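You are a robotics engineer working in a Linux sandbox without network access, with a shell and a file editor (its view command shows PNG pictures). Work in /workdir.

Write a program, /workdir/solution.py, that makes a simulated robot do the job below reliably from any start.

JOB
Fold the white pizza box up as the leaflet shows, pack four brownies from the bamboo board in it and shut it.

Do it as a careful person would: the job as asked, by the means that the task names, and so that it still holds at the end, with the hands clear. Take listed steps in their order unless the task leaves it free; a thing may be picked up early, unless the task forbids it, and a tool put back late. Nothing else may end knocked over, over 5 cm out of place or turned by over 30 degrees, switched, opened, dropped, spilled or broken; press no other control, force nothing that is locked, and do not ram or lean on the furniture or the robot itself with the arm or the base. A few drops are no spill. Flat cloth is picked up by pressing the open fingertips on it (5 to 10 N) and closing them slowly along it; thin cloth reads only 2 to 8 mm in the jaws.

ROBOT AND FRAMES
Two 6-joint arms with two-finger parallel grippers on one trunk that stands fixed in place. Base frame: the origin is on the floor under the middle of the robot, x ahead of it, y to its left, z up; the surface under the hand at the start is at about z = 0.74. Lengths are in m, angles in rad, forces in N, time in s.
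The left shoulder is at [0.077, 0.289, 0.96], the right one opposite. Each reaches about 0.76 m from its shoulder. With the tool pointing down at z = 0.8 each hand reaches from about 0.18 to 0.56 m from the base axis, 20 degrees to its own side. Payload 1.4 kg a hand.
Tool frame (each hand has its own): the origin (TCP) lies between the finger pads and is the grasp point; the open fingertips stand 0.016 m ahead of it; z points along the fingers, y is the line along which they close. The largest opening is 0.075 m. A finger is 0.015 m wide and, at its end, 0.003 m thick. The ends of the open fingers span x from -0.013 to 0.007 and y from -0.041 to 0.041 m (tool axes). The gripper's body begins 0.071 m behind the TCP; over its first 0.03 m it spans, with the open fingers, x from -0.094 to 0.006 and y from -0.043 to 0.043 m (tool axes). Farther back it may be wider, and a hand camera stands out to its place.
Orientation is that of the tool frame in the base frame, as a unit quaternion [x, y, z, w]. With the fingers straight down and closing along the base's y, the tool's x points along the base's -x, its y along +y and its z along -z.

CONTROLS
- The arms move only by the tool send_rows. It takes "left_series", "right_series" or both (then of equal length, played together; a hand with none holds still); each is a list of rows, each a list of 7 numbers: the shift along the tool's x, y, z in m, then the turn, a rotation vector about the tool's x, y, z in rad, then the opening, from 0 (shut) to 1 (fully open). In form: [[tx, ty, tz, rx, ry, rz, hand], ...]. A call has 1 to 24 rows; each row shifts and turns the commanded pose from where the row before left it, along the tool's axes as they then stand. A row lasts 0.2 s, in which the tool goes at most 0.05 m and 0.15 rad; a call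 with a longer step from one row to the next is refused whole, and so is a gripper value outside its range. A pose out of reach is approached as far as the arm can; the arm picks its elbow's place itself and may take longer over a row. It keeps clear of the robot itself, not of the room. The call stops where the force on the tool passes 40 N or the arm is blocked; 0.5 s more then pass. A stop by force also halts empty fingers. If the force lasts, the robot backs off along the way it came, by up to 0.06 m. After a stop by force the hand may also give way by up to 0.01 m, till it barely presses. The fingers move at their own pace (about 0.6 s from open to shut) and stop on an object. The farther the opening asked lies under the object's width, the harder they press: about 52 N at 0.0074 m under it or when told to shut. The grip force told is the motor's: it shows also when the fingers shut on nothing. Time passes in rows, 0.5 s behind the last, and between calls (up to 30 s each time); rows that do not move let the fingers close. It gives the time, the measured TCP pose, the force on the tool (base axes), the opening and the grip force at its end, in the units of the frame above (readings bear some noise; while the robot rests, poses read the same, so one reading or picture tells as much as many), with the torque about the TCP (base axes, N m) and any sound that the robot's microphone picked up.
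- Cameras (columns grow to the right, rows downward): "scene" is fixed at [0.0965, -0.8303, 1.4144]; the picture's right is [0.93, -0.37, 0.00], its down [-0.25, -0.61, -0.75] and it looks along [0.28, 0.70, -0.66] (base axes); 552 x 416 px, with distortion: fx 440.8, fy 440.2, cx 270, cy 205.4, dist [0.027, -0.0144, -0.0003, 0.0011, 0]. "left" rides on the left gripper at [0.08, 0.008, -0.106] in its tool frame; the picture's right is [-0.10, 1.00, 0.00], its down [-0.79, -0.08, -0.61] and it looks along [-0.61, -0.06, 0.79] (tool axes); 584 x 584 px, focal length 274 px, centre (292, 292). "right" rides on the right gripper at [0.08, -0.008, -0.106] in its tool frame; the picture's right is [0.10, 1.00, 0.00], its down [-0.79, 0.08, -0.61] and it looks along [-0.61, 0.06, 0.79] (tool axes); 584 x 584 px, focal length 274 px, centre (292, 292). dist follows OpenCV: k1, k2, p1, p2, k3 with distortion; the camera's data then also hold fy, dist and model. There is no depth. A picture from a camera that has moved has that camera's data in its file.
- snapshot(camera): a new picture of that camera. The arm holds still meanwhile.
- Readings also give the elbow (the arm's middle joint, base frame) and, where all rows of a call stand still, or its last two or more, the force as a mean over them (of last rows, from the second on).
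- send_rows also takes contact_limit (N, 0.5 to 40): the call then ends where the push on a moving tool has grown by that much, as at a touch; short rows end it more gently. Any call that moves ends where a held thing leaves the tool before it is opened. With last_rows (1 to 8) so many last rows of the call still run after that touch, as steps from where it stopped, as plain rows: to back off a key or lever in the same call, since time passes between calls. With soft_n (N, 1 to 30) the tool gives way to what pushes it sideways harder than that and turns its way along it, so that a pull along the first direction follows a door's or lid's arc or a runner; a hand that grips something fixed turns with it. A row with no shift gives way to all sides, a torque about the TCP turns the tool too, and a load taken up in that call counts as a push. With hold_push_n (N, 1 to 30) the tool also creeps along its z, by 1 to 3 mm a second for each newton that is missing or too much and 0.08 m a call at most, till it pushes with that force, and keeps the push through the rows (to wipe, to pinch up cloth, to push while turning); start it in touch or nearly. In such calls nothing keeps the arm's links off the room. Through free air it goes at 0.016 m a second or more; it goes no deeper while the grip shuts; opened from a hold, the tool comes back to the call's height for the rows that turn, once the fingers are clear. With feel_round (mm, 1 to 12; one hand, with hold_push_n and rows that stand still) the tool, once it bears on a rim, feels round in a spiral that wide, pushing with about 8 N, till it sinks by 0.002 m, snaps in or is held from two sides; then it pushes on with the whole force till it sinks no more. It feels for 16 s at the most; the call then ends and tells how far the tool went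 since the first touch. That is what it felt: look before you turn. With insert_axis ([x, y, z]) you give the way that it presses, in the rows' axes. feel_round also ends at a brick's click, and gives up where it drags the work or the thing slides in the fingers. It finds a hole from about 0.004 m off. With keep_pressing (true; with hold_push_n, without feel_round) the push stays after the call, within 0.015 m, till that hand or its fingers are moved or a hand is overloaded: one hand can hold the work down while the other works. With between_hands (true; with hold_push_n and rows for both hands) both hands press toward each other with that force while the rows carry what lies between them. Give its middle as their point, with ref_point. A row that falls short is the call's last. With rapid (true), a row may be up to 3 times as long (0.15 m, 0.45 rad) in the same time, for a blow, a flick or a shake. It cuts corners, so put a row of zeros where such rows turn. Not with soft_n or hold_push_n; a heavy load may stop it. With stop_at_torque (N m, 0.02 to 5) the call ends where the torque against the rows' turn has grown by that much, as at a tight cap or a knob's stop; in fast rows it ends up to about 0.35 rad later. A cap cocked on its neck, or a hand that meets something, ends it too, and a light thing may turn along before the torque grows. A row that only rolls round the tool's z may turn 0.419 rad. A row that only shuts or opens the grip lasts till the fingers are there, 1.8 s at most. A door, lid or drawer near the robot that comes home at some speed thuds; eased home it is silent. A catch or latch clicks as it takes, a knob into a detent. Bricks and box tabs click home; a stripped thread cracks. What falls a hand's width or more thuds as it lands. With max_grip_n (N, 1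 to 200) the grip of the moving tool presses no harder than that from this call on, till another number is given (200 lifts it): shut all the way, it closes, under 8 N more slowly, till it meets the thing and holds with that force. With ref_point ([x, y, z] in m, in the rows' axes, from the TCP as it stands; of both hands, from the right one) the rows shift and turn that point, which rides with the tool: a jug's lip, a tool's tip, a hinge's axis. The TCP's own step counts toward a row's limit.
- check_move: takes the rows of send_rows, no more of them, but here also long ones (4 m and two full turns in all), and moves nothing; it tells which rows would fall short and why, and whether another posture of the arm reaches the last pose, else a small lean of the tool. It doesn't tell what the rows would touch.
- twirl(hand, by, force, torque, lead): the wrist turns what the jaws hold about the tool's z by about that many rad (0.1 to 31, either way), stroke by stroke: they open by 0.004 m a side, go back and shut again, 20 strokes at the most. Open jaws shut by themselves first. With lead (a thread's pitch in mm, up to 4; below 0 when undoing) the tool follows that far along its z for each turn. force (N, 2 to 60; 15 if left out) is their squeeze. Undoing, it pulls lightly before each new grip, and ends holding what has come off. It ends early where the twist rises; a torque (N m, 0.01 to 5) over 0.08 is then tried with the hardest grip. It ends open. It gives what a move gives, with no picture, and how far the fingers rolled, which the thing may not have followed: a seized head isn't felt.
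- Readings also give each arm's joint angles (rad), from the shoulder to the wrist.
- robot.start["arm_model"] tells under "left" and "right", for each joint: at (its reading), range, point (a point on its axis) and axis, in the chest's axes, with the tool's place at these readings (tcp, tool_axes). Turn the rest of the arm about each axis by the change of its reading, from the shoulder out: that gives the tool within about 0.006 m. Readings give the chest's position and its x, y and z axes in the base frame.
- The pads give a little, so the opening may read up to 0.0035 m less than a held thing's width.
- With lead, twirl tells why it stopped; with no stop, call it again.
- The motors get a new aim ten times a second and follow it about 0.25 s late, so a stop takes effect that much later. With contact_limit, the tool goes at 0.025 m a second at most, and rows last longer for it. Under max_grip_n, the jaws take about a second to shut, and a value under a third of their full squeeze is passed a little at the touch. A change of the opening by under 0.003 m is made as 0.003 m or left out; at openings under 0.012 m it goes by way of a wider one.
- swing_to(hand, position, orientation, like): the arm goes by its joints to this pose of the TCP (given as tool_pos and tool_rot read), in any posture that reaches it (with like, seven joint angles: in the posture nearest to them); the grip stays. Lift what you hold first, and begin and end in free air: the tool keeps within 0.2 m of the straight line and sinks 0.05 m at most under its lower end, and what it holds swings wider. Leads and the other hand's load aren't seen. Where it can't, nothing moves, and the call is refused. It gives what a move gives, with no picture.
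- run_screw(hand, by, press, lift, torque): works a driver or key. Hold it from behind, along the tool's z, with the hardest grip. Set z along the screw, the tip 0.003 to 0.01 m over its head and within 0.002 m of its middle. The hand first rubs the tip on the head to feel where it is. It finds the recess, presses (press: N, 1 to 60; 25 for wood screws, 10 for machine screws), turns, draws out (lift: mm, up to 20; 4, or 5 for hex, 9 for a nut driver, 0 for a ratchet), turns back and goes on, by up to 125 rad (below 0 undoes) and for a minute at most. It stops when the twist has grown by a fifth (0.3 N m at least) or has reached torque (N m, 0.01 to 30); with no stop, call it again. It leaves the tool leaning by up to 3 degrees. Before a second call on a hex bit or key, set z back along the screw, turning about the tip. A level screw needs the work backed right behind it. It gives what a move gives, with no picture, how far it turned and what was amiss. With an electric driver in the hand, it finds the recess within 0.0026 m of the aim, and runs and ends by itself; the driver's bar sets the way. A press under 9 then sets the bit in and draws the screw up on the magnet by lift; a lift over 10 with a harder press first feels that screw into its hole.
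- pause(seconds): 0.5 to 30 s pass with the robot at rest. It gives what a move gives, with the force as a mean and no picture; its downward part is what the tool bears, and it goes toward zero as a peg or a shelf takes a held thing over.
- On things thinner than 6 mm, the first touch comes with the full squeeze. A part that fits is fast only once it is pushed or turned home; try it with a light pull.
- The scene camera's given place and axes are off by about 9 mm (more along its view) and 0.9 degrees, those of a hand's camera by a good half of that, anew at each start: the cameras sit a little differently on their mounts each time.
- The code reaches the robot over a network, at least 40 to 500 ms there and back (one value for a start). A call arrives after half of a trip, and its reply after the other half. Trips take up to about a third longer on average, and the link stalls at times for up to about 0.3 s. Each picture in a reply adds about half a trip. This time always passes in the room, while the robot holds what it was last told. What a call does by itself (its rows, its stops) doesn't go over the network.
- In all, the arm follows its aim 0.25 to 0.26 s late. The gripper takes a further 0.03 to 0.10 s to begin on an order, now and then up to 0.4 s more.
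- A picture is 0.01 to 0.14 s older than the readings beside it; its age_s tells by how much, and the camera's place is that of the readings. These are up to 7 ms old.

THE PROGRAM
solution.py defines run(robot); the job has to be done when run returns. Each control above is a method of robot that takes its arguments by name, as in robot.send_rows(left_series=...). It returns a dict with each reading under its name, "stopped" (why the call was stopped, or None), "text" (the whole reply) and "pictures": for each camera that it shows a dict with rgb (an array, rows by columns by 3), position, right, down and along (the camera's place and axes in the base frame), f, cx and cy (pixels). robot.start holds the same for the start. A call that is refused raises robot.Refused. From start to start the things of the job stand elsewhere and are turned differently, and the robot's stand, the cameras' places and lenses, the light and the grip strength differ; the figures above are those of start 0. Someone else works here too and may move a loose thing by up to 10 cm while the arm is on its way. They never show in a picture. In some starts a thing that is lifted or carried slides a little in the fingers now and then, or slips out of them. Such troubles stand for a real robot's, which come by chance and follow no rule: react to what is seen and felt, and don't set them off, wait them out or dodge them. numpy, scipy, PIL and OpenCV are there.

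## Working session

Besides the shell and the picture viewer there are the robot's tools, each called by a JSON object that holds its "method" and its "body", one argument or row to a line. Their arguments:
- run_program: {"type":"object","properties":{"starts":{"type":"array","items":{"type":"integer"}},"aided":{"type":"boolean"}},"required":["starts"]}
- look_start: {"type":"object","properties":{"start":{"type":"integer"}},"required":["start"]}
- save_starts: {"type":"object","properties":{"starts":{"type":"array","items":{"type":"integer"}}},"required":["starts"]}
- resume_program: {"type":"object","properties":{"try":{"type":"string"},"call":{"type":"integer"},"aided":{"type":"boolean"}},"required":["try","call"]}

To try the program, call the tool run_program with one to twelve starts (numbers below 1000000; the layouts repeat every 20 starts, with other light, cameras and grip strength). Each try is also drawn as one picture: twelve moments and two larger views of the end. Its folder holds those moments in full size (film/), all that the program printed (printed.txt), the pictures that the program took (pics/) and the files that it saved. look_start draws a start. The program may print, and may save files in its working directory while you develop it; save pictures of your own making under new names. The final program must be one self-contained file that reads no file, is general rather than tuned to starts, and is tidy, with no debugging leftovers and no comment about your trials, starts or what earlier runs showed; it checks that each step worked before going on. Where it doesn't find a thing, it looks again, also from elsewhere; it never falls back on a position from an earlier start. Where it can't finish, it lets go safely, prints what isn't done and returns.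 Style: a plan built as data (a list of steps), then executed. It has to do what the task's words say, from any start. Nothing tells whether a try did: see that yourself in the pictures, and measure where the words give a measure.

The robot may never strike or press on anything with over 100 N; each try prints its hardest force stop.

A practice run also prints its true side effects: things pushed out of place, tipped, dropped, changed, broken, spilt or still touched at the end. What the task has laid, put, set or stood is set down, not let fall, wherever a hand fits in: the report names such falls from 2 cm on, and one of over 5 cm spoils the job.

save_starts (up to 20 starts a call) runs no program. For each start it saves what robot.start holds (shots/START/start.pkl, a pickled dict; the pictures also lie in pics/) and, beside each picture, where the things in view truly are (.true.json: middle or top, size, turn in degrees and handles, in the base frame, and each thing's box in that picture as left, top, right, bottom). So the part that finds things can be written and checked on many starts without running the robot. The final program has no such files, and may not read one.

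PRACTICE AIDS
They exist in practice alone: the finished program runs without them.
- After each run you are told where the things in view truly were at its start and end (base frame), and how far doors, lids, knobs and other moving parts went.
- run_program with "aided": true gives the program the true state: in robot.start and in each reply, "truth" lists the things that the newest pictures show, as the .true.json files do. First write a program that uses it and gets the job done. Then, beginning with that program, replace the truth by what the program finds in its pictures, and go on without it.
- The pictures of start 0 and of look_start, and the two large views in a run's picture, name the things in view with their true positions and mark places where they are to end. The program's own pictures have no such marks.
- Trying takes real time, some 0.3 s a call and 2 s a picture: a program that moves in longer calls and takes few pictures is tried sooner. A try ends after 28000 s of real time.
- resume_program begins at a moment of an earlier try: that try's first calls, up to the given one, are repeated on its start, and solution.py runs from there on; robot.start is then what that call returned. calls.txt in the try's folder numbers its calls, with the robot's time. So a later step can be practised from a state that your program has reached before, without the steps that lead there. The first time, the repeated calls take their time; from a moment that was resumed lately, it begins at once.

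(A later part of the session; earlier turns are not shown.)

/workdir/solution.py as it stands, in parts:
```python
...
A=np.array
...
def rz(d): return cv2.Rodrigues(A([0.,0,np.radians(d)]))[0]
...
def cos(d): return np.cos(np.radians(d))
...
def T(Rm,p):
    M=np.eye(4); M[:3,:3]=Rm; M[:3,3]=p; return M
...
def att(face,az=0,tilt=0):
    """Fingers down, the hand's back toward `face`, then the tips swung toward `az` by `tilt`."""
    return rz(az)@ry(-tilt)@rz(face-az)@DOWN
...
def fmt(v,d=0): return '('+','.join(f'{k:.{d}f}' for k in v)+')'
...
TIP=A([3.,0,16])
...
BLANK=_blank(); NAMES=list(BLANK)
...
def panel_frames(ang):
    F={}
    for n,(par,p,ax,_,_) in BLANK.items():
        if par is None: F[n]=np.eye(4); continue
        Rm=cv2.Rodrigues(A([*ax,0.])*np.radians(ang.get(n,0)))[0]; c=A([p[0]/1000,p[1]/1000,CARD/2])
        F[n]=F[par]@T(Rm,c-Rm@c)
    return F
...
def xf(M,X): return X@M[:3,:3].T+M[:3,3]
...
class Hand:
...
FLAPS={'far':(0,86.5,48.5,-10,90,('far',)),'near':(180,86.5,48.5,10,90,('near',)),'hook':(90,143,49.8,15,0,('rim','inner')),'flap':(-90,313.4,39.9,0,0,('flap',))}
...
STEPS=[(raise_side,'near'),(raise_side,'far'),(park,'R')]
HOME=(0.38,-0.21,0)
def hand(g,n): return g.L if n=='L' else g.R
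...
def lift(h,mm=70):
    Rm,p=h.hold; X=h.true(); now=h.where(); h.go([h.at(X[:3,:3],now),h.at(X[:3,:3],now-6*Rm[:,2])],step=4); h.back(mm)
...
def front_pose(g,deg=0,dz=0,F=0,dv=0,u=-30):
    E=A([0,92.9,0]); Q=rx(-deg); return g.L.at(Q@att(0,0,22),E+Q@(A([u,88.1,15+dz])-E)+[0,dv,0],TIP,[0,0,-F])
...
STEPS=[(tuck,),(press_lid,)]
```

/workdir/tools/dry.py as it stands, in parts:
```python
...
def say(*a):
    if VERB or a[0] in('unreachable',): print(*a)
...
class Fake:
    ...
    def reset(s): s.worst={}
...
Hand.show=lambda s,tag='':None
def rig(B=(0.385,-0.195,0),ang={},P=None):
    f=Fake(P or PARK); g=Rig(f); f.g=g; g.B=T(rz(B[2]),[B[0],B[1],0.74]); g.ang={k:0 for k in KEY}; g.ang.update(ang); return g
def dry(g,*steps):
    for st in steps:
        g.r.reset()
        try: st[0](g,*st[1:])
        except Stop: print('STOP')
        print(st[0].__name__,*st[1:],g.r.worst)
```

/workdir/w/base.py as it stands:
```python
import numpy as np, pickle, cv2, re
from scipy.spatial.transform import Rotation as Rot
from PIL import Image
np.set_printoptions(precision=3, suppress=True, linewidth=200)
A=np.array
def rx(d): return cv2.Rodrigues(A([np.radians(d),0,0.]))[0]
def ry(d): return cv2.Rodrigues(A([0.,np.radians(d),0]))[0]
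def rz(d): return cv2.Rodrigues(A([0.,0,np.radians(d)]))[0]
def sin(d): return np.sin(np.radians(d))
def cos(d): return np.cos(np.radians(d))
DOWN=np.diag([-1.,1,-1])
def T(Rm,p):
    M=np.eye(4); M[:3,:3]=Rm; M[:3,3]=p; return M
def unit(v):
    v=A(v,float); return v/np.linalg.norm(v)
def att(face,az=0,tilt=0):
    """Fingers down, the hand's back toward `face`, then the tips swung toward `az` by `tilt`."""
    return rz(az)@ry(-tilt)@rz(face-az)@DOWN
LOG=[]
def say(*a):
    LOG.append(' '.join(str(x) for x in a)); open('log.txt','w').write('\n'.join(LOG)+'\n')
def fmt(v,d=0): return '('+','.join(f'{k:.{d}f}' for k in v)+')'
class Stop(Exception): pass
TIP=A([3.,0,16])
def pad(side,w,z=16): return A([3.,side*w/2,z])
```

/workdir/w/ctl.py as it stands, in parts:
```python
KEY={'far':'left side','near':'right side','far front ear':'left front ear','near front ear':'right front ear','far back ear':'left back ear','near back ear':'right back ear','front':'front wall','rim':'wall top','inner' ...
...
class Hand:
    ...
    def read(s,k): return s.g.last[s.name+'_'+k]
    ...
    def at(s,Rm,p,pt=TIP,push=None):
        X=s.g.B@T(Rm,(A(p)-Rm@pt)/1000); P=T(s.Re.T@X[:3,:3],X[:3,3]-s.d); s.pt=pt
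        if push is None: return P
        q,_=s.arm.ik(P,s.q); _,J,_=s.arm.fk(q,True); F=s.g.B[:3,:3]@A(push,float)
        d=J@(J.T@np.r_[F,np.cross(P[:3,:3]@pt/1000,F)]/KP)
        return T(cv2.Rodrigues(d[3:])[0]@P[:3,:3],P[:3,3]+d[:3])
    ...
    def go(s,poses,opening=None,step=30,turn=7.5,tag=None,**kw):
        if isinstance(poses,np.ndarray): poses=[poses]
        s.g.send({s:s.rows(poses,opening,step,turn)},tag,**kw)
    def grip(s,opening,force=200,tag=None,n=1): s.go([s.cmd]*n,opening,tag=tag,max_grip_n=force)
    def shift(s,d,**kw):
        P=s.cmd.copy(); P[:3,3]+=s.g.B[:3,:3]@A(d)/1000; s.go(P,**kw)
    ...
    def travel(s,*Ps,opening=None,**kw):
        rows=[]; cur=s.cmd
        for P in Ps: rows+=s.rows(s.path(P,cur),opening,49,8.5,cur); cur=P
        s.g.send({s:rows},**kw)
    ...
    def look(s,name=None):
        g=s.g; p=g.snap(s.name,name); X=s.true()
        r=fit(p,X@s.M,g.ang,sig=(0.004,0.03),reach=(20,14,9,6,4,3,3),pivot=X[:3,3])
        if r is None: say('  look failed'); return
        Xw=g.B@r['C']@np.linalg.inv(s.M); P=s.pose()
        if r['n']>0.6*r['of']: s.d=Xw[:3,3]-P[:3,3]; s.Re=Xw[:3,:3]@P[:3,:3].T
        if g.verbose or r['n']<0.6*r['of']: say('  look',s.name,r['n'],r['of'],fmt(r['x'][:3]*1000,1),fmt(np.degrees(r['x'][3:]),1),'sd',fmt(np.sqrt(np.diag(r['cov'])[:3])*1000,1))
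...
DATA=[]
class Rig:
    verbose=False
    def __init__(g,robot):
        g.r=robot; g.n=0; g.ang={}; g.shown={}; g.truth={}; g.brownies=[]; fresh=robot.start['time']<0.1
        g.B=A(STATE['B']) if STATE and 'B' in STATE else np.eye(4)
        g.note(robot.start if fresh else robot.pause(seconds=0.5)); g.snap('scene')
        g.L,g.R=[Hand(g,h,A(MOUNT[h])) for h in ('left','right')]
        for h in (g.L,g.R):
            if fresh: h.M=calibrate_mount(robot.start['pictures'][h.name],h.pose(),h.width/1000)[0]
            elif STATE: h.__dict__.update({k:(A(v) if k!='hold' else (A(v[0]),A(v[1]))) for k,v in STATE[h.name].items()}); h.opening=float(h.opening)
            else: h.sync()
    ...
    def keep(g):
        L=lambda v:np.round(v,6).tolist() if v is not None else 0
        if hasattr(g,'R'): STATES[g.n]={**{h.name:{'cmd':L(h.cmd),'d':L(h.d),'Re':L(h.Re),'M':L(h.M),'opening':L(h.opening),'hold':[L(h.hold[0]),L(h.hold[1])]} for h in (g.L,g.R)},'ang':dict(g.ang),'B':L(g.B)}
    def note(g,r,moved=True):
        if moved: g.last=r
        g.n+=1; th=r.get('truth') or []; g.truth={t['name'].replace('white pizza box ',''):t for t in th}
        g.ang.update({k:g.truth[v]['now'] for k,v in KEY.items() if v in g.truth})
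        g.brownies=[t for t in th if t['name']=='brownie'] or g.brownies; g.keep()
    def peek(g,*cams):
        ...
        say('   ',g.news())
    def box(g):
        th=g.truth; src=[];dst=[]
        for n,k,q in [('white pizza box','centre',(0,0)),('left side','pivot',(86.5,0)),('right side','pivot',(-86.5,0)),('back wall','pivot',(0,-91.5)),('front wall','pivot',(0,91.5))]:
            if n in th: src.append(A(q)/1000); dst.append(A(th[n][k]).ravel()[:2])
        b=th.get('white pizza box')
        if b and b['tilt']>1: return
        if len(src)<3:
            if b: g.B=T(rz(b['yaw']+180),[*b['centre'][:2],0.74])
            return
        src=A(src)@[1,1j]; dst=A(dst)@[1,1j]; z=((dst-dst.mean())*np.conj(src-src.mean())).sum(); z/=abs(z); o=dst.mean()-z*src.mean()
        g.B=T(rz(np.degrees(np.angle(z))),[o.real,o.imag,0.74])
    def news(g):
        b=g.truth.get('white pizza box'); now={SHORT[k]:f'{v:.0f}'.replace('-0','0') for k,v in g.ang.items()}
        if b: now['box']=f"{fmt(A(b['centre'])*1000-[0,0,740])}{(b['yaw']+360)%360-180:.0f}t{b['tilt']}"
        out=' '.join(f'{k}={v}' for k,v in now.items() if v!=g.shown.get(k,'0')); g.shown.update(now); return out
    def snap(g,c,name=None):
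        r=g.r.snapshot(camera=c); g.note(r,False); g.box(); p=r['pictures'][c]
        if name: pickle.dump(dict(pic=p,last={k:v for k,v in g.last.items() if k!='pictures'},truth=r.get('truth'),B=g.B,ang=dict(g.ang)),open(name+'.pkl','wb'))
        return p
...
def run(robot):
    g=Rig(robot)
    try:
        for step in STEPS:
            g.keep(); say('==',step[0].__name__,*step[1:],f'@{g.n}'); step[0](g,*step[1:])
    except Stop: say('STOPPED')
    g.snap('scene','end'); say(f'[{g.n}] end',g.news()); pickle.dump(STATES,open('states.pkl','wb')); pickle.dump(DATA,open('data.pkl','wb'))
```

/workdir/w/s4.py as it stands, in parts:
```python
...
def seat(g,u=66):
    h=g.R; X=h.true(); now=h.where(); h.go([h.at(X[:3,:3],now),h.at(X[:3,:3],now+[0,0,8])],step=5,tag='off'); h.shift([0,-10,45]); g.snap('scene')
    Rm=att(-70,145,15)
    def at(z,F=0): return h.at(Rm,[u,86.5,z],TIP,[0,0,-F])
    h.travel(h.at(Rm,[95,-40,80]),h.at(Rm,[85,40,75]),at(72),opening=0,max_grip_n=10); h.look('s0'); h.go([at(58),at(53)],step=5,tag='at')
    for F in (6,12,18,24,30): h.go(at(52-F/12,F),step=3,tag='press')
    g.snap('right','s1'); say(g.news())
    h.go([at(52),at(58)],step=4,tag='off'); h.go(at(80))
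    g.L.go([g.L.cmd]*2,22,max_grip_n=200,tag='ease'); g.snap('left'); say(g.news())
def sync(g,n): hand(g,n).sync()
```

View /workdir/tmp/a.png

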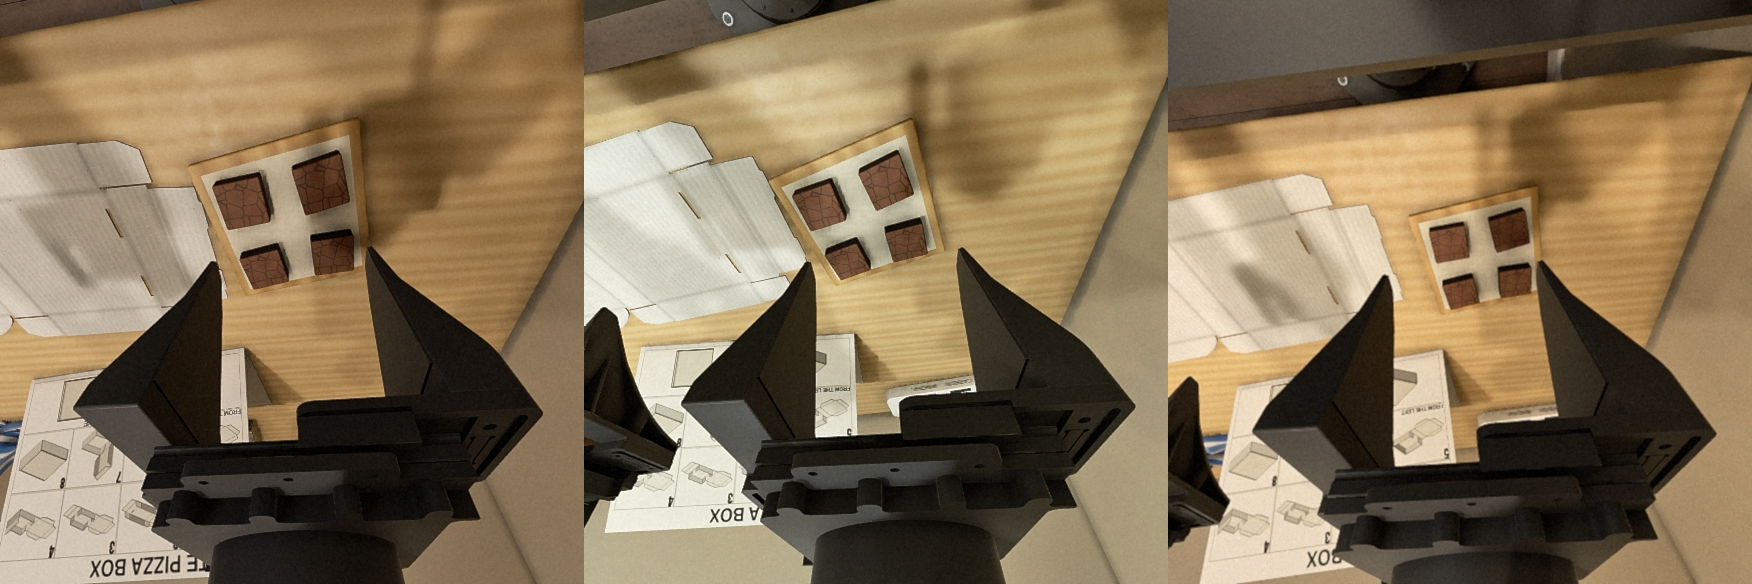

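```bash
cd /workdir; python3 - <<'E'
s=open('/workdir/w/ctl.py').read()
a=s.index("    def box(g):"); b=s.index("    def news(g):")
s=s[:a]+'''    def box(g):
        th=g.truth; src=[];dst=[]; F=panel_frames(g.ang); b=th.get('white pizza box'); ax=[]
        if b and b['tilt']>1: return
        if b: src.append([0,0]); dst.append(b['centre'][:2]); ax.append(b['yaw']+180)
        for n in ('far','near','back','front','lid','flap','rim','inner'):
            if KEY[n] in th:
                t=th[KEY[n]]; src.append(xf(F[n],A([*BLANK[n][1],1.4])/1000)[:2]); dst.append(t['pivot'][:2]); ax.append(np.degrees(np.angle(complex(*t['axis'][:2])/complex(*BLANK[n][2]))))
        if not src: return
        src=A(src)@[1,1j]; dst=A(dst)@[1,1j]; z=((dst-dst.mean())*np.conj(src-src.mean())).sum()+0.002*np.exp(1j*np.radians(ax)).sum()*np.sign(np.cos(np.radians(ax))).mean(); z/=abs(z); o=dst.mean()-z*src.mean()
        g.B=T(rz(np.degrees(np.angle(z))),[o.real,o.imag,0.74])
'''+s[b:]
s=s.replace("        if name: pickle.dump","""        if c!='scene' and hasattr(g,'R'):
            h=g.L if c=='left' else g.R
            SHOTS.append(dict(n=g.n,step=g.step,cam=c,png=cv2.imencode('.png',p['rgb'])[1],pic={k:v for k,v in p.items() if k!='rgb'},last={k:v for k,v in g.last.items() if k not in('pictures','truth')},truth=r.get('truth'),B=g.B,ang=dict(g.ang),M=h.M,d=h.d,Re=h.Re,cmd=h.cmd))
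        if name: pickle.dump""")
s=s.replace("DATA=[]\n","DATA=[]\nSHOTS=[]\n").replace("pickle.dump(DATA,","pickle.dump(SHOTS,open('shots.pkl','wb')); pickle.dump(DATA,").replace("    verbose=False\n","    verbose=False; step=''\n").replace("g.keep(); say('==',","g.keep(); g.step=' '.join(map(str,(step[0].__name__,*step[1:]))); say('==',")
s=s.replace("    except Stop: say('STOPPED')","    except Exception as e: say('STOPPED',repr(e))")
s=s.replace("g.brownies=[t for t in th if t['name']=='brownie'] or g.brownies;","g.brownies=[t for t in th if t['name']=='brownie'];")
s=s.replace("if r['n']>0.6*r['of']: s.d=","if r['n']>0.4*r['of'] and np.abs(Xw[:3,3]-P[:3,3]).max()<0.012: s.d=")
open('/workdir/w/ctl.py','w').write(s)
E
cat > w/s6.py <<'E'
CARRY=att(-90,-90,28)
def pack(g,slot):
    h=g.L; h.travel(T(CARRY,[0.38,0.11,0.90]),opening=68,max_grip_n=200); g.snap('left')
    b=min([t for t in g.brownies if t['centre'][1]>-0.04],key=lambda t:t['centre'][1]); yaw=(b['yaw']+45)%90-45
    W=np.linalg.inv(g.B)@T(rz(yaw),b['centre']); Rw=W[:3,:3]@CARRY; c=W[:3,3]*1000; tip=A([0,-3,-5.])
    h.travel(h.at(Rw,c+tip+[0,0,45])); g.snap('left'); h.go([h.at(Rw,c+tip+[0,0,12]),h.at(Rw,c+tip)],step=12,tag='at'); h.grip(0,3,tag='grip')
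    h.go(h.at(Rw,c+tip+[0,0,15]),step=8); h.go([h.at(Rw,c+tip+[0,0,48]),h.at(CARRY,[slot[0],110,68])],step=20,tag='carry'); h.look()
    h.go([h.at(CARRY,[slot[0],slot[1]-3,66]),h.at(CARRY,[slot[0],slot[1]-3,20])],step=15); g.snap('left'); h.go(h.at(CARRY,[slot[0],slot[1]-3,7]),step=5,tag='down')
    h.go([h.cmd]*2,h.width+9,tag='open',max_grip_n=200); h.go(h.at(CARRY,[slot[0],slot[1]+15,85]),step=15); g.snap('left')
    say([(fmt(xf(np.linalg.inv(g.B),A(t['centre']))*1000),t['yaw'],t['tilt']) for t in g.brownies if t['centre'][1]<-0.04])
def repinch(g): g.L.go(front_pose(g,0,70),30,step=15)
def let_rim(g): L=g.L; L.go([L.at(att(0,-90,50),[0,87,53]),L.at(att(0,-90,50),[0,92,62])],step=5); L.shift([0,20,50])
def check(g,n): g.snap(hand(g,n).name); say(g.news())
def lift_r(g): lift(g.R,70)
PACK=[(pack,(33,-33)),(pack,(-33,-33)),(pack,(33,33)),(pack,(-33,33))]
E
cat > w/s8.py <<'E'
E
cat > full.txt <<'E'
(slide,(0.38,-0.2,0)),(raise_side,'near'),(raise_side,'far'),(slide,),(park,'R'),(pin,'L far'),(fold_ear,'near back ear'),(via,'R',-90,(-40,-150,110)),(check,'R'),(unpin,'L'),(pin,'L near'),(fold_ear,'far back ear'),(check,'R'),(via,'R',-90,(60,-150,110)),(via,'R',90,(95,-125,100)),(fold_ear,'far front ear'),(check,'R'),(via,'R',90,(95,-125,100)),(park,'R'),(unpin,'L'),(pin,'R'),(fold_ear,'near front ear'),(check,'L'),(park,'L'),(lift_r,),(raise_side,'hook'),(slide,),(curl,),(check,'R'),(pin,'R',25),(front_up,),(check,'L'),(park,'L'),(lift_r,),(slide,(0.38,-0.155,0)),(park,'R'),(hold_near,),(press_ears,),(drop_near,),(roll_over,),(seat,),(repinch,),(park,'R'),(hold_rim,),(raise_side,'far wing'),(fold_flat,'far wing',170),(raise_side,'near wing'),(fold_flat,'near wing',170),(raise_side,'flap'),(let_rim,),(hold_front,),(drag,(0.38,-0.155,0)),(lift_lid,),(drop_front,),*PACK,(hold_rim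,),(shut,),(tuck,),(press_lid,)
E
./b "$(cat full.txt)"; sed -i "s/^def rig(B/class _B(dict): pass\ndef rig(B/" tools/dry.py; python3 - <<'E' 2>&1 | tail -70
exec(open('tools/dry.py').read()); exec(open('solution.py').read().strip().split('\n')[-1])
Rig.snap=lambda g,*a:None; Rig.peek=lambda g,*a:None
_n=Rig.note
def note(g,r,m=True): _n(g,r,m); g.brownies=[dict(centre=[0.42,0.15,0.762],yaw=-80)]
Rig.note=note
g=rig(HOME,ang={'far':52,'near':52,'front':39,'back':35})
for st in STEPS:
    if st[0] is raise_side: g.ang.update({k:50/len(FLAPS[st[1]][5]) for k in FLAPS[st[1]][5]})
    g.r.reset()
    try: st[0](g,*st[1:])
    except Stop: print('STOP')
    w=g.r.worst; bad={k:v for k,v in w.items() if v[0]<12}
    if bad: print(st[0].__name__,*st[1:],bad)
E
```

```text
pin L near {'gap': (10, (69, 39, 2))}
fold_ear far back ear {'gap': (10, (75, 39, 2))}
fold_ear far front ear {'gap': (7, (87, 21, 15))}
fold_ear near front ear {'gap': (-5, (112, 20, 2))}
front_up {'gap': (-4, (171, 5, 19))}
repinch {'gap': (6, (225, 39, 30))}
park R {'gap': (-44, (226, 39, 2))}
pack (33, -33) {'lq': (-516, (318, 'j', 2))}
```

```bash
cd /workdir; sed -i 's/CARRY=att(-90,-90,28)/CARRY=att(-90,-90,35)/' w/s6.py; python3 - <<'E'
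s=open('/workdir/w/s4.py').read()
s=s.replace("h.go(at(80))\n","h.go(at(80)); h.travel(h.at(Rm,[85,40,80]),h.at(Rm,[95,-40,90]))\n")
open('/workdir/w/s4.py','w').write(s)
s=open('/workdir/full.txt').read()
s=s.replace("(repinch,),(park,'R'),","(park,'R'),(repinch,),").replace("(drag,(0.38,-0.155,0))","(drag,(0.37,-0.15,0))")
open('/workdir/full.txt','w').write(s)
E
cat > tools/full.py <<'E'
exec(open('tools/dry.py').read()); exec(open('solution.py').read().strip().split('\n')[-1])
Rig.snap=lambda g,*a:None; Rig.peek=lambda g,*a:None
_n=Rig.note
def note(g,r,m=True): _n(g,r,m); g.brownies=[dict(centre=[0.42,0.15,0.762],yaw=-80)]
Rig.note=note
_at=Hand.at; Hand.at=lambda s,Rm,p,pt=TIP,push=None:_at(s,Rm,p,pt)
g=rig(HOME,ang={'far':52,'near':52,'front':39,'back':35})
for st in STEPS:
    if st[0] is raise_side: g.ang.update({k:50/len(FLAPS[st[1]][5]) for k in FLAPS[st[1]][5]})
    g.r.reset()
    try: st[0](g,*st[1:])
    except Stop: print('STOP')
    w=g.r.worst; bad={k:v for k,v in w.items() if v[0]<15}
    if bad: print(st[0].__name__,*st[1:],bad)
E
./b "$(cat full.txt)"; python3 tools/full.py
```

```text
pin L near {'gap': (10, (69, 39, 2))}
fold_ear far back ear {'gap': (4, (75, 17, 2))}
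fold_ear far front ear {'gap': (-3, (87, 33, 30))}
fold_ear near front ear {'gap': (-12, (111, 20, 2))}
front_up {'gap': (-6, (171, 6, 19))}
seat {'rq': (10, (224, 'j', 3)), 'gap': (12, (218, 8, 10))}
park R {'rq': (10, (226, 'j', 3))}
drag (0.37, -0.15, 0) {'lplat': (11, 303)}
lift_lid {'lplat': (11, 305)}
drop_front {'lplat': (11, 311)}
```

```bash
cd /workdir; sed -i 's/(drag,(0.37,-0.15,0))/(drag,(0.38,-0.15,0))/' full.txt; ./b "$(cat full.txt)"; python3 tools/full.py | tail -3
```

```text
front_up {'gap': (-6, (171, 6, 19))}
seat {'rq': (10, (224, 'j', 3)), 'gap': (12, (218, 8, 10))}
park R {'rq': (10, (226, 'j', 3))}
```

{"method": "run_program", "body": {
  "starts": [1,3,8],
  "aided": true
}}

```text
start 1: the program ran to its end; ended at 186 s after 120 calls; force stops 1, the hardest at 43 N; side effects: bake box is still touched; picture: runs/054_start1/film.png
truly, at the start (base frame, m): white pizza box middle [0.383, -0.185, 0.741], turned -172.0 degrees; brownie middle [0.425, 0.077, 0.762], turned -86.0 degrees; white pizza box inside top [0.384, -0.187, 0.743], turned -172.0 degrees; brownie middle [0.338, 0.162, 0.762], turned -84.0 degrees; brownie middle [0.423, 0.163, 0.762], turned -93.0 degrees; brownie middle [0.339, 0.077, 0.762], turned -91.0 degrees; white pizza box front wall middle [0.367, -0.07, 0.741], turned to -0.0 degrees (shut 90.0, open 0.0); white pizza box right front ear middle [0.257, -0.085, 0.741], turned to -0.0 degrees (shut 90.0, open 0.0); white pizza box wall top middle [0.363, -0.043, 0.741], turned to -0.0 degrees (shut 90.0, open 0.0); white pizza box right side middle [0.274, -0.201, 0.741], turned to 0.0 degrees (shut 90.0, open 0.0); white pizza box inner wall middle [0.359, -0.017, 0.741], turned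 to 0.0 degrees (shut 90.0, open 0.0); bamboo board middle [0.381, 0.12, 0.746], turned -88.0 degrees; white pizza box left front ear middle [0.476, -0.053, 0.741], turned to -0.0 degrees (shut 90.0, open 0.0); white pizza box left side middle [0.493, -0.169, 0.741], turned to 0.0 degrees (shut 90.0, open 0.0); white pizza box back wall middle [0.4, -0.3, 0.741], turned to -0.0 degrees (shut 90.0, open 0.0); white pizza box right back ear middle [0.291, -0.315, 0.741], turned to 0.0 degrees (shut 90.0, open 0.0)
truly, at the end (base frame, m): white pizza box middle [0.413, -0.178, 0.741], turned -177.0 degrees; brownie middle [0.425, 0.077, 0.762], turned -86.0 degrees; white pizza box inside top [0.413, -0.18, 0.743], turned -177.0 degrees; brownie middle [0.338, 0.162, 0.762], turned -84.0 degrees; brownie middle [0.423, 0.163, 0.762], turned -93.0 degrees; brownie middle [0.339, 0.077, 0.762], turned -91.0 degrees; white pizza box left side middle [0.523, -0.173, 0.746], turned to 10.2 degrees (shut 90.0, open 0.0); white pizza box left back ear middle [0.528, -0.288, 0.746], turned to 0.0 degrees (shut 90.0, open 0.0); white pizza box left front ear middle [0.517, -0.055, 0.746], turned to 0.0 degrees (shut 90.0, open 0.0); white pizza box back wall middle [0.419, -0.294, 0.742], turned to 0.0 degrees (shut 90.0, open 0.0); white pizza box front wall middle [0.407, -0.063, 0.742], turned to 0.0 degrees (shut 90.0, open 0.0); white pizza box wall top middle [0.405, -0.035, 0.742], turned to -0.0 degrees (shut 90.0, open 0.0); white pizza box right side middle [0.303, -0.184, 0.748], turned to 15.2 degrees (shut 90.0, open 0.0); white pizza box inner wall middle [0.404, -0.008, 0.742], turned to -0.0 degrees (shut 90.0, open 0.0); pizza box leaflet middle [0.693, -0.157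, 0.873], turned -95.0 degrees; white pizza box right back ear middle [0.309, -0.299, 0.748], turned to 0.0 degrees (shut 90.0, open 0.0)
truly, parts that move: white pizza box front wall turns from 90 (shut) to 0 (open) degrees: -0 at the start, -0 to 0.1 on the way, 0 at the end; white pizza box right front ear turns from 90 (shut) to 0 (open) degrees: -0 at the start, -0 to -0 on the way, 0 at the end; white pizza box wall top turns from 90 (shut) to 0 (open) degrees: -0 at the start, -0 to -0 on the way, -0 at the end; white pizza box right side turns from 90 (shut) to 0 (open) degrees: 0 at the start, 0 to 39.9 on the way, 15.2 at the end; white pizza box inner wall turns from 90 (shut) to 0 (open) degrees: 0 at the start, 0 to 0 on the way, -0 at the end; white pizza box left front ear turns from 90 (shut) to 0 (open) degrees: -0 at the start, -0 to -0 on the way, 0 at the end; white pizza box left side turns from 90 (shut) to 0 (open) degrees: 0 at the start, 0 to 16.9 on the way, 10.2 at the end; white pizza box back wall turns from 90 (shut) to 0 (open) degrees: -0 at the start, -0 to -0 on the way, 0 at the end

start 3: the program ran to its end; ended at 316 s after 220 calls; force stops 1, the hardest at 66 N; side effects: bake box is still touched; bake box right back ear is still touched; picture: runs/054_start3/film.png
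truly, at the start (base frame, m): white pizza box middle [0.383, -0.2, 0.741], turned -172.0 degrees; brownie middle [0.343, 0.173, 0.762], turned -86.0 degrees; white pizza box inside top [0.383, -0.202, 0.743], turned -172.0 degrees; brownie middle [0.428, 0.172, 0.762], turned -95.0 degrees; brownie middle [0.427, 0.086, 0.762], turned -88.0 degrees; brownie middle [0.341, 0.088, 0.762], turned -93.0 degrees; bamboo board middle [0.385, 0.13, 0.746], turned -90.0 degrees; white pizza box right side middle [0.273, -0.215, 0.741], turned to 0.0 degrees (shut 90.0, open 0.0); white pizza box right front ear middle [0.258, -0.099, 0.741], turned to -0.0 degrees (shut 90.0, open 0.0); white pizza box front wall middle [0.367, -0.086, 0.741], turned to -0.0 degrees (shut 90.0, open 0.0); white pizza box wall top middle [0.364, -0.058, 0.741], turned to -0.0 degrees (shut 90.0, open 0.0); white pizza box inner wall middle [0.36, -0.032, 0.741], turned to 0.0 degrees (shut 90.0, open 0.0); white pizza box right back ear middle [0.289, -0.329, 0.741], turned to 0.0 degrees (shut 90.0, open 0.0); white pizza box back wall middle [0.399, -0.315, 0.741], turned to -0.0 degrees (shut 90.0, open 0.0); white pizza box left side middle [0.493, -0.185, 0.741], turned to 0.0 degrees (shut 90.0, open 0.0); white pizza box left front ear middle [0.477, -0.069, 0.741], turned to -0.0 degrees (shut 90.0, open 0.0)
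truly, at the end (base frame, m): white pizza box middle [0.374, -0.205, 0.741], turned -176.0 degrees; brownie middle [0.343, 0.173, 0.762], turned -86.0 degrees; brownie middle [0.341, 0.088, 0.762], turned -93.0 degrees; white pizza box right back ear middle [0.272, -0.328, 0.742], turned to -0.1 degrees (shut 90.0, open 0.0); white pizza box front wall middle [0.366, -0.09, 0.742], turned to 0.0 degrees (shut 90.0, open 0.0); white pizza box left side middle [0.475, -0.198, 0.761], turned to 53.5 degrees (shut 90.0, open 0.0); white pizza box left front ear middle [0.466, -0.081, 0.761], turned to 0.0 degrees (shut 90.0, open 0.0); white pizza box right lid wing middle [0.29, -0.441, 0.742], turned to 0.3 degrees (shut 90.0, open 0.0); white pizza box wall top middle [0.364, -0.062, 0.742], turned to -0.0 degrees (shut 90.0, open 0.0); white pizza box back wall middle [0.382, -0.321, 0.741], turned to 0.0 degrees (shut 90.0, open 0.0); white pizza box inner wall middle [0.362, -0.035, 0.742], turned to -0.0 degrees (shut 90.0, open 0.0); white pizza box right side middle [0.264, -0.213, 0.742], turned to 0.1 degrees (shut 90.0, open 0.0); white pizza box lid middle [0.39, -0.431, 0.741], turned to -0.0 degrees (shut 90.0, open 0.0); white pizza box left back ear middle [0.483, -0.313, 0.761], turned to 0.0 degrees (shut 90.0, open 0.0); white pizza box lid flap middle [0.397, -0.537, 0.742], turned to 0.0 degrees (shut 90.0, open 0.0); white pizza box left lid wing middle [0.49, -0.427, 0.742], turned to 0.0 degrees (shut 90.0, open 0.0)
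truly, parts that move: white pizza box right side turns from 90 (shut) to 0 (open) degrees: 0 at the start, 0 to 12.6 on the way, 0.1 at the end; white pizza box right front ear turns from 90 (shut) to 0 (open) degrees: -0 at the start, -0 to 0.2 on the way, 0.2 at the end; white pizza box front wall turns from 90 (shut) to 0 (open) degrees: -0 at the start, -0 to 0.1 on the way, 0 at the end; white pizza box wall top turns from 90 (shut) to 0 (open) degrees: -0 at the start, -0 to -0 on the way, -0 at the end; white pizza box inner wall turns from 90 (shut) to 0 (open) degrees: 0 at the start, 0 to 0 on the way, -0 at the end; white pizza box right back ear turns from 90 (shut) to 0 (open) degrees: 0 at the start, -0.1 to 1 on the way, -0.1 at the end; white pizza box back wall turns from 90 (shut) to 0 (open) degrees: -0 at the start, -0.1 to 1 on the way, 0 at the end; white pizza box left side turns from 90 (shut) to 0 (open) degrees: 0 at the start, 0 to 103.8 on the way, 53.5 at the end

start 8: the program ran to its end; ended at 147 s after 96 calls; force stops 0; side effects: none; picture: runs/054_start8/film.png
truly, at the start (base frame, m): white pizza box middle [0.376, -0.173, 0.741], turned -176.0 degrees; brownie middle [0.345, 0.077, 0.762], turned -82.0 degrees; white pizza box inside top [0.376, -0.175, 0.743], turned -176.0 degrees; brownie middle [0.415, 0.176, 0.762], turned -84.0 degrees; brownie middle [0.331, 0.161, 0.762], turned -75.0 degrees; brownie middle [0.43, 0.091, 0.762], turned -77.0 degrees; white pizza box front wall middle [0.368, -0.058, 0.741], turned to -0.0 degrees (shut 90.0, open 0.0); white pizza box right front ear middle [0.258, -0.064, 0.741], turned to -0.0 degrees (shut 90.0, open 0.0); white pizza box wall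 top middle [0.366, -0.031, 0.741], turned to -0.0 degrees (shut 90.0, open 0.0); white pizza box right side middle [0.266, -0.181, 0.741], turned to 0.0 degrees (shut 90.0, open 0.0); white pizza box inner wall middle [0.364, -0.004, 0.741], turned to 0.0 degrees (shut 90.0, open 0.0); bamboo board middle [0.381, 0.126, 0.746], turned -79.0 degrees; white pizza box left front ear middle [0.478, -0.048, 0.741], turned to -0.0 degrees (shut 90.0, open 0.0); white pizza box left side middle [0.487, -0.166, 0.741], turned to 0.0 degrees (shut 90.0, open 0.0); white pizza box back wall middle [0.384, -0.289, 0.741], turned to -0.0 degrees (shut 90.0, open 0.0); white pizza box right back ear middle [0.274, -0.296, 0.741], turned to 0.0 degrees (shut 90.0, open 0.0)
truly, at the end (base frame, m): white pizza box middle [0.357, -0.188, 0.742], turned -176.0 degrees; brownie middle [0.345, 0.077, 0.762], turned -82.0 degrees; white pizza box inside top [0.357, -0.189, 0.743], turned -176.0 degrees; brownie middle [0.415, 0.176, 0.762], turned -84.0 degrees; brownie middle [0.331, 0.161, 0.762], turned -75.0 degrees; brownie middle [0.43, 0.091, 0.762], turned -77.0 degrees; white pizza box right side middle [0.247, -0.196, 0.742], turned to 0.0 degrees (shut 90.0, open 0.0); white pizza box right back ear middle [0.256, -0.311, 0.742], turned to 0.0 degrees (shut 90.0, open 0.0); white pizza box right front ear middle [0.238, -0.079, 0.742], turned to 0.0 degrees (shut 90.0, open 0.0); white pizza box back wall middle [0.366, -0.303, 0.742], turned to 0.0 degrees (shut 90.0, open 0.0); white pizza box front wall middle [0.348, -0.072, 0.742], turned to 0.0 degrees (shut 90.0, open 0.0); white pizza box wall top middle [0.346, -0.045, 0.742], turned to -0.0 degrees (shut 90.0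, open 0.0); white pizza box inner wall middle [0.344, -0.018, 0.742], turned to -0.0 degrees (shut 90.0, open 0.0); white pizza box left side middle [0.467, -0.179, 0.742], turned to 0.0 degrees (shut 90.0, open 0.0); white pizza box right lid wing middle [0.274, -0.424, 0.742], turned to 0.0 degrees (shut 90.0, open 0.0); white pizza box left back ear middle [0.476, -0.294, 0.742], turned to 0.0 degrees (shut 90.0, open 0.0)
truly, parts that move: white pizza box front wall turns from 90 (shut) to 0 (open) degrees: -0 at the start, -0 to 0.1 on the way, 0 at the end; white pizza box right front ear turns from 90 (shut) to 0 (open) degrees: -0 at the start, -0 to -0 on the way, 0 at the end; white pizza box wall top turns from 90 (shut) to 0 (open) degrees: -0 at the start, -0 to -0 on the way, -0 at the end; white pizza box right side turns from 90 (shut) to 0 (open) degrees: 0 at the start, 0 to 14.6 on the way, 0 at the end; white pizza box inner wall turns from 90 (shut) to 0 (open) degrees: 0 at the start, 0 to 0 on the way, -0 at the end; white pizza box left front ear turns from 90 (shut) to 0 (open) degrees: -0 at the start, -0 to -0 on the way, 0 at the end; white pizza box left side turns from 90 (shut) to 0 (open) degrees: 0 at the start, 0 to 0 on the way, 0 at the end; white pizza box back wall turns from 90 (shut) to 0 (open) degrees: -0 at the start, -0 to -0 on the way, 0 at the end
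```

```bash
cd /workdir; for r in $(ls -d runs/* | tail -3); do echo $r; tail -6 $r/log.txt | cut -c1-220; done
```

```text
runs/054_start1
[118] squeeze dz-0.1 t-2.6 R(71,-10,-1) e(2,-5,18) F(1,2,24) w60 g9 | box=(407,-178,1)3t0
[119] roll R(70,-11,-1) e(17,-3,20) F(1,2,28) w59 g13 | F=17
   ! stopped in row 12 (right hand): the force on the tool passed its limit at 43 N (the readings are from after the stop); the commanded pose is now the measured one
[120] roll R(73,-11,2) e(37,1,39) F(-2,0,9) w37 g0 | F=10 box=(413,-178,1)3t0
STOPPED Stop()
[121] end 
runs/054_start3
[217] land L(32,51,-10) e(18,-29,29) F(-2,3,29) w70 g0 | box=(374,-205,1)4t0
== fold_ear near back ear @217
   ! stopped in row 4 (right hand): the force on the tool passed its limit at 66 N (the readings are from after the stop); the commanded pose is now the measured one
[220] None R(-131,-120,28) e(2,6,27) F(-3,-3,13) w39 g0 | Nb=0
STOPPED Stop()
[221] end 
runs/054_start8
[87] roll R(-57,-0,-14) e(-3,-1,2) F(-2,0,0) w0 g5 | box=(356,-187,1)4t0
[89] up R(-75,-10,47) e(-0,1,-0) F(2,1,-0) w65 g0 | box=(357,-188,2)4t0
   ! right hand out of reach, approached as far as the arm can: row 2 (row 2: the arm would meet the robot's body; short by 0.003 m and 0.017 rad)
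[96] None R(-80,-11,1) e(17,-0,6) F(3,2,20) w64 g0 | 
STOPPED Stop()
[97] end 
```

```bash
cd /workdir; head -34 runs/054_start1/log.txt | cut -c1-150; echo; head -22 runs/054_start3/log.txt | cut -c1-150; echo; head -16 runs/054_start8/log.txt | cut -c1-150
```

```text
== slide (0.38, -0.2, 0) @2
[10] land R(-1,-20,2) e(2,1,5) F(3,-1,13) w75 g0 | box=(383,-185,1)8t0
[11] slide R(9,-10,3) e(10,12,6) F(3,5,18) w75 g0 | 
[12] slide R(5,-16,3) e(15,15,7) F(4,6,18) w74 g0 | box=(382,-190,1)8t0
[13] slide R(3,-19,4) e(19,16,7) F(4,7,18) w74 g0 | box=(380,-193,1)8t0
[16] slid R(-9,-31,78) e(-1,0,-1) F(0,-1,-1) w75 g0 | box=(380,-193,2)8t0
== raise_side near @16
[27] squeeze dz1.6 t-1.9 R(-80,-12,-0) e(18,-4,5) F(1,2,20) w58 g10 | box=(377,-193,1)8t0
[28] roll R(-79,-11,-0) e(4,-7,4) F(-1,-1,3) w56 g1 | N=12 box=(379,-193,2)8t0
[29] roll R(-59,-2,-13) e(-5,-1,4) F(-1,-0,0) w4 g0 | N=0 box=(379,-189,2)8t0
[31] up R(-75,-10,48) e(-0,0,-0) F(2,2,0) w65 g0 | box=(381,-190,2)7t0
[41] squeeze dz1.6 t-1.9 R(-78,-10,0) e(20,-3,5) F(-1,1,22) w58 g11 | box=(380,-190,1)8t0
[42] roll R(-78,-11,0) e(5,-6,4) F(-1,1,12) w57 g7 | N=15
[43] roll R(-68,-7,-10) e(-12,-6,8) F(-3,-1,4) w20 g0 | N=3 box=(378,-187,1)8t0
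[45] up R(-76,-10,48) e(-1,-0,1) F(2,1,0) w66 g0 | box=(381,-187,2)7t0
[55] squeeze dz1.9 t-1.9 R(-79,-11,-0) e(18,-3,5) F(1,1,18) w58 g11 | box=(380,-187,1)7t0
[56] roll R(-78,-11,0) e(4,-6,3) F(-2,-1,13) w58 g7 | N=17
[57] roll R(-68,-7,-9) e(-13,-6,8) F(-3,-1,4) w24 g0 | N=6 box=(382,-184,1)7t0
[59] up R(-76,-10,48) e(-1,0,-0) F(3,1,-1) w65 g0 | box=(384,-184,2)7t0
[67] squeeze dz-0.3 t-1.0 R(-77,-12,-0) e(19,-4,6) F(-0,2,25) w58 g7 | N=5 box=(383,-184,1)7t0
[68] roll R(-78,-12,-1) e(4,-7,5) F(-1,3,23) w55 g12 | N=18 box=(384,-184,1)7t0
[69] roll R(-72,-11,-8) e(-17,-8,12) F(-3,-1,6) w30 g0 | N=10 box=(385,-183,1)7t0
[71] up R(-76,-10,48) e(-1,0,0) F(2,1,-2) w65 g0 | box=(386,-183,2)6t0
[79] squeeze dz0.4 t-1.0 R(-78,-13,-0) e(19,-5,6) F(-0,2,23) w55 g15 | N=11 box=(385,-183,1)6t0
[80] roll R(-78,-13,0) e(4,-7,5) F(0,1,18) w54 g9 | N=27
[81] roll R(-70,-9,-9) e(-14,-7,10) F(-1,-1,4) w20 g0 | N=12 box=(388,-181,1)6t0
[83] up R(-75,-9,47) e(-1,1,-1) F(2,1,-0) w65 g0 | box=(390,-180,2)6t0
[91] squeeze dz-0.5 t-1.0 R(-77,-12,0) e(19,-4,7) F(-1,2,24) w57 g7 | box=(389,-180,1)6t0
[92] roll R(-78,-12,-0) e(4,-6,6) F(1,2,22) w55 g10 | N=28 box=(390,-180,1)6t0
[93] roll R(-71,-8,-10) e(-15,-6,11) F(4,1,6) w20 g0 | N=13 box=(395,-179,2)5t0
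[95] up R(-75,-10,48) e(-0,0,0) F(2,2,-0) w65 g0 | box=(400,-179,2)4t0
[103] squeeze dz0.4 t-1.0 R(-76,-12,0) e(20,-3,7) F(-1,2,21) w56 g12 | box=(399,-179,1)4t0
[104] roll R(-78,-12,0) e(4,-6,6) F(-1,1,16) w52 g7 | N=29
[105] roll R(-80,-12,-4) e(-23,-9,17) F(-3,-1,9) w44 g8 | N=40 box=(403,-179,1)4t0

== slide (0.38, -0.2, 0) @2
[10] land R(0,-19,2) e(1,0,4) F(3,-1,14) w75 g0 | box=(383,-200,1)8t0
[11] slide R(1,-19,1) e(1,1,4) F(1,-2,9) w75 g0 | 
[14] slid R(-8,-18,77) e(-3,-0,0) F(1,0,-1) w75 g0 | box=(383,-200,2)8t0
== raise_side near @14
  look right 69 205 (-2.6,-0.0,1.4) (-0.3,-0.7,-1.2) sd (0.8,4.0,2.9)
[27] squeeze dz-1.1 t-0.5 R(-76,-8,-2) e(18,-5,6) F(2,1,17) w47 g11 | box=(381,-200,1)8t0
[28] roll R(-77,-8,-3) e(3,-8,6) F(-1,0,11) w46 g9 | N=13
[29] roll R(-63,-3,-15) e(-9,-5,8) F(2,-0,3) w0 g42 | N=0 box=(377,-198,1)8t0
[31] up R(-75,-10,47) e(-1,-1,-1) F(3,1,0) w65 g0 | box=(381,-198,2)8t0
  look right 67 206 (-3.4,-0.0,3.1) (0.5,-0.2,-0.9) sd (0.9,4.0,2.9)
[43] squeeze dz-0.4 t-0.5 R(-75,-9,-2) e(18,-6,5) F(1,1,18) w48 g14 | box=(379,-198,1)8t0
[44] roll R(-77,-9,-2) e(3,-9,5) F(-1,-1,8) w46 g7 | N=12
[45] roll R(-62,-1,-15) e(-8,-4,7) F(-1,-1,2) w0 g43 | N=0 box=(377,-196,1)8t0
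[47] up R(-74,-8,47) e(1,2,-1) F(2,1,-1) w65 g0 | box=(384,-197,2)7t0
  look right 75 210 (-2.5,-0.7,1.7) (-0.0,-0.5,-0.9) sd (0.8,2.5,2.8)
[59] squeeze dz1.2 t-0.5 R(-78,-6,-2) e(15,-3,4) F(1,0,9) w43 g7 | N=1 box=(381,-197,1)7t0
[60] roll R(-78,-4,-4) e(2,-4,2) F(1,1,6) w27 g0 | N=0 box=(378,-196,1)7t0
[61] roll R(-62,3,-15) e(-7,-1,6) F(-2,-0,4) w0 g0 | box=(380,-195,1)6t0
[63] up R(-73,-8,46) e(1,2,-2) F(1,1,-0) w65 g0 | box=(387,-197,1)5t0
  look right 65 192 (0.2,-0.1,0.7) (-0.3,-1.0,-0.3) sd (0.9,4.0,2.8)
[75] squeeze dz1.7 t-0.5 R(-78,-7,-2) e(16,-4,4) F(1,-0,11) w46 g8 | box=(384,-196,1)5t0

== slide (0.38, -0.2, 0) @2
[10] land R(-0,-21,1) e(2,1,5) F(3,-2,12) w75 g0 | box=(376,-173,1)4t0
[11] slide R(0,-9,2) e(2,13,7) F(3,4,14) w74 g0 | box=(376,-182,1)4t0
[12] slide R(-0,-21,3) e(2,12,7) F(-0,4,11) w74 g0 | box=(375,-194,1)3t0
[15] slid R(-2,-32,77) e(-2,0,-2) F(0,1,-1) w75 g0 | box=(375,-195,2)3t0
== raise_side near @15
[27] squeeze dz0.8 t-1.2 R(-78,-12,-0) e(17,-3,5) F(1,1,17) w56 g8 | box=(374,-194,1)3t0
[28] roll R(-77,-11,-2) e(5,-5,3) F(1,-1,10) w42 g0 | box=(373,-194,1)3t0
[29] roll R(-60,-2,-15) e(-6,-2,2) F(-3,-0,2) w0 g42 | box=(371,-192,1)3t0
[31] up R(-77,-10,47) e(-3,-0,-1) F(3,1,-1) w65 g0 | box=(371,-193,2)3t0
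[41] squeeze dz0.8 t-1.9 R(-78,-12,-0) e(18,-3,5) F(-1,2,21) w56 g9 | box=(370,-193,1)4t0
[42] roll R(-77,-11,-1) e(5,-5,3) F(2,-0,8) w43 g0 | box=(369,-192,1)4t0
[43] roll R(-59,-2,-15) e(-5,-1,3) F(-2,-0,0) w0 g42 | box=(367,-190,1)4t0
[45] up R(-76,-10,46) e(-1,-0,-2) F(1,1,-1) w65 g0 | box=(369,-191,1)3t0
[55] squeeze dz1.0 t-1.9 R(-78,-11,-0) e(18,-2,5) F(-0,1,21) w56 g10 | box=(367,-191,1)4t0
[56] roll R(-78,-12,-1) e(4,-6,3) F(-0,2,16) w56 g7 | N=15
```

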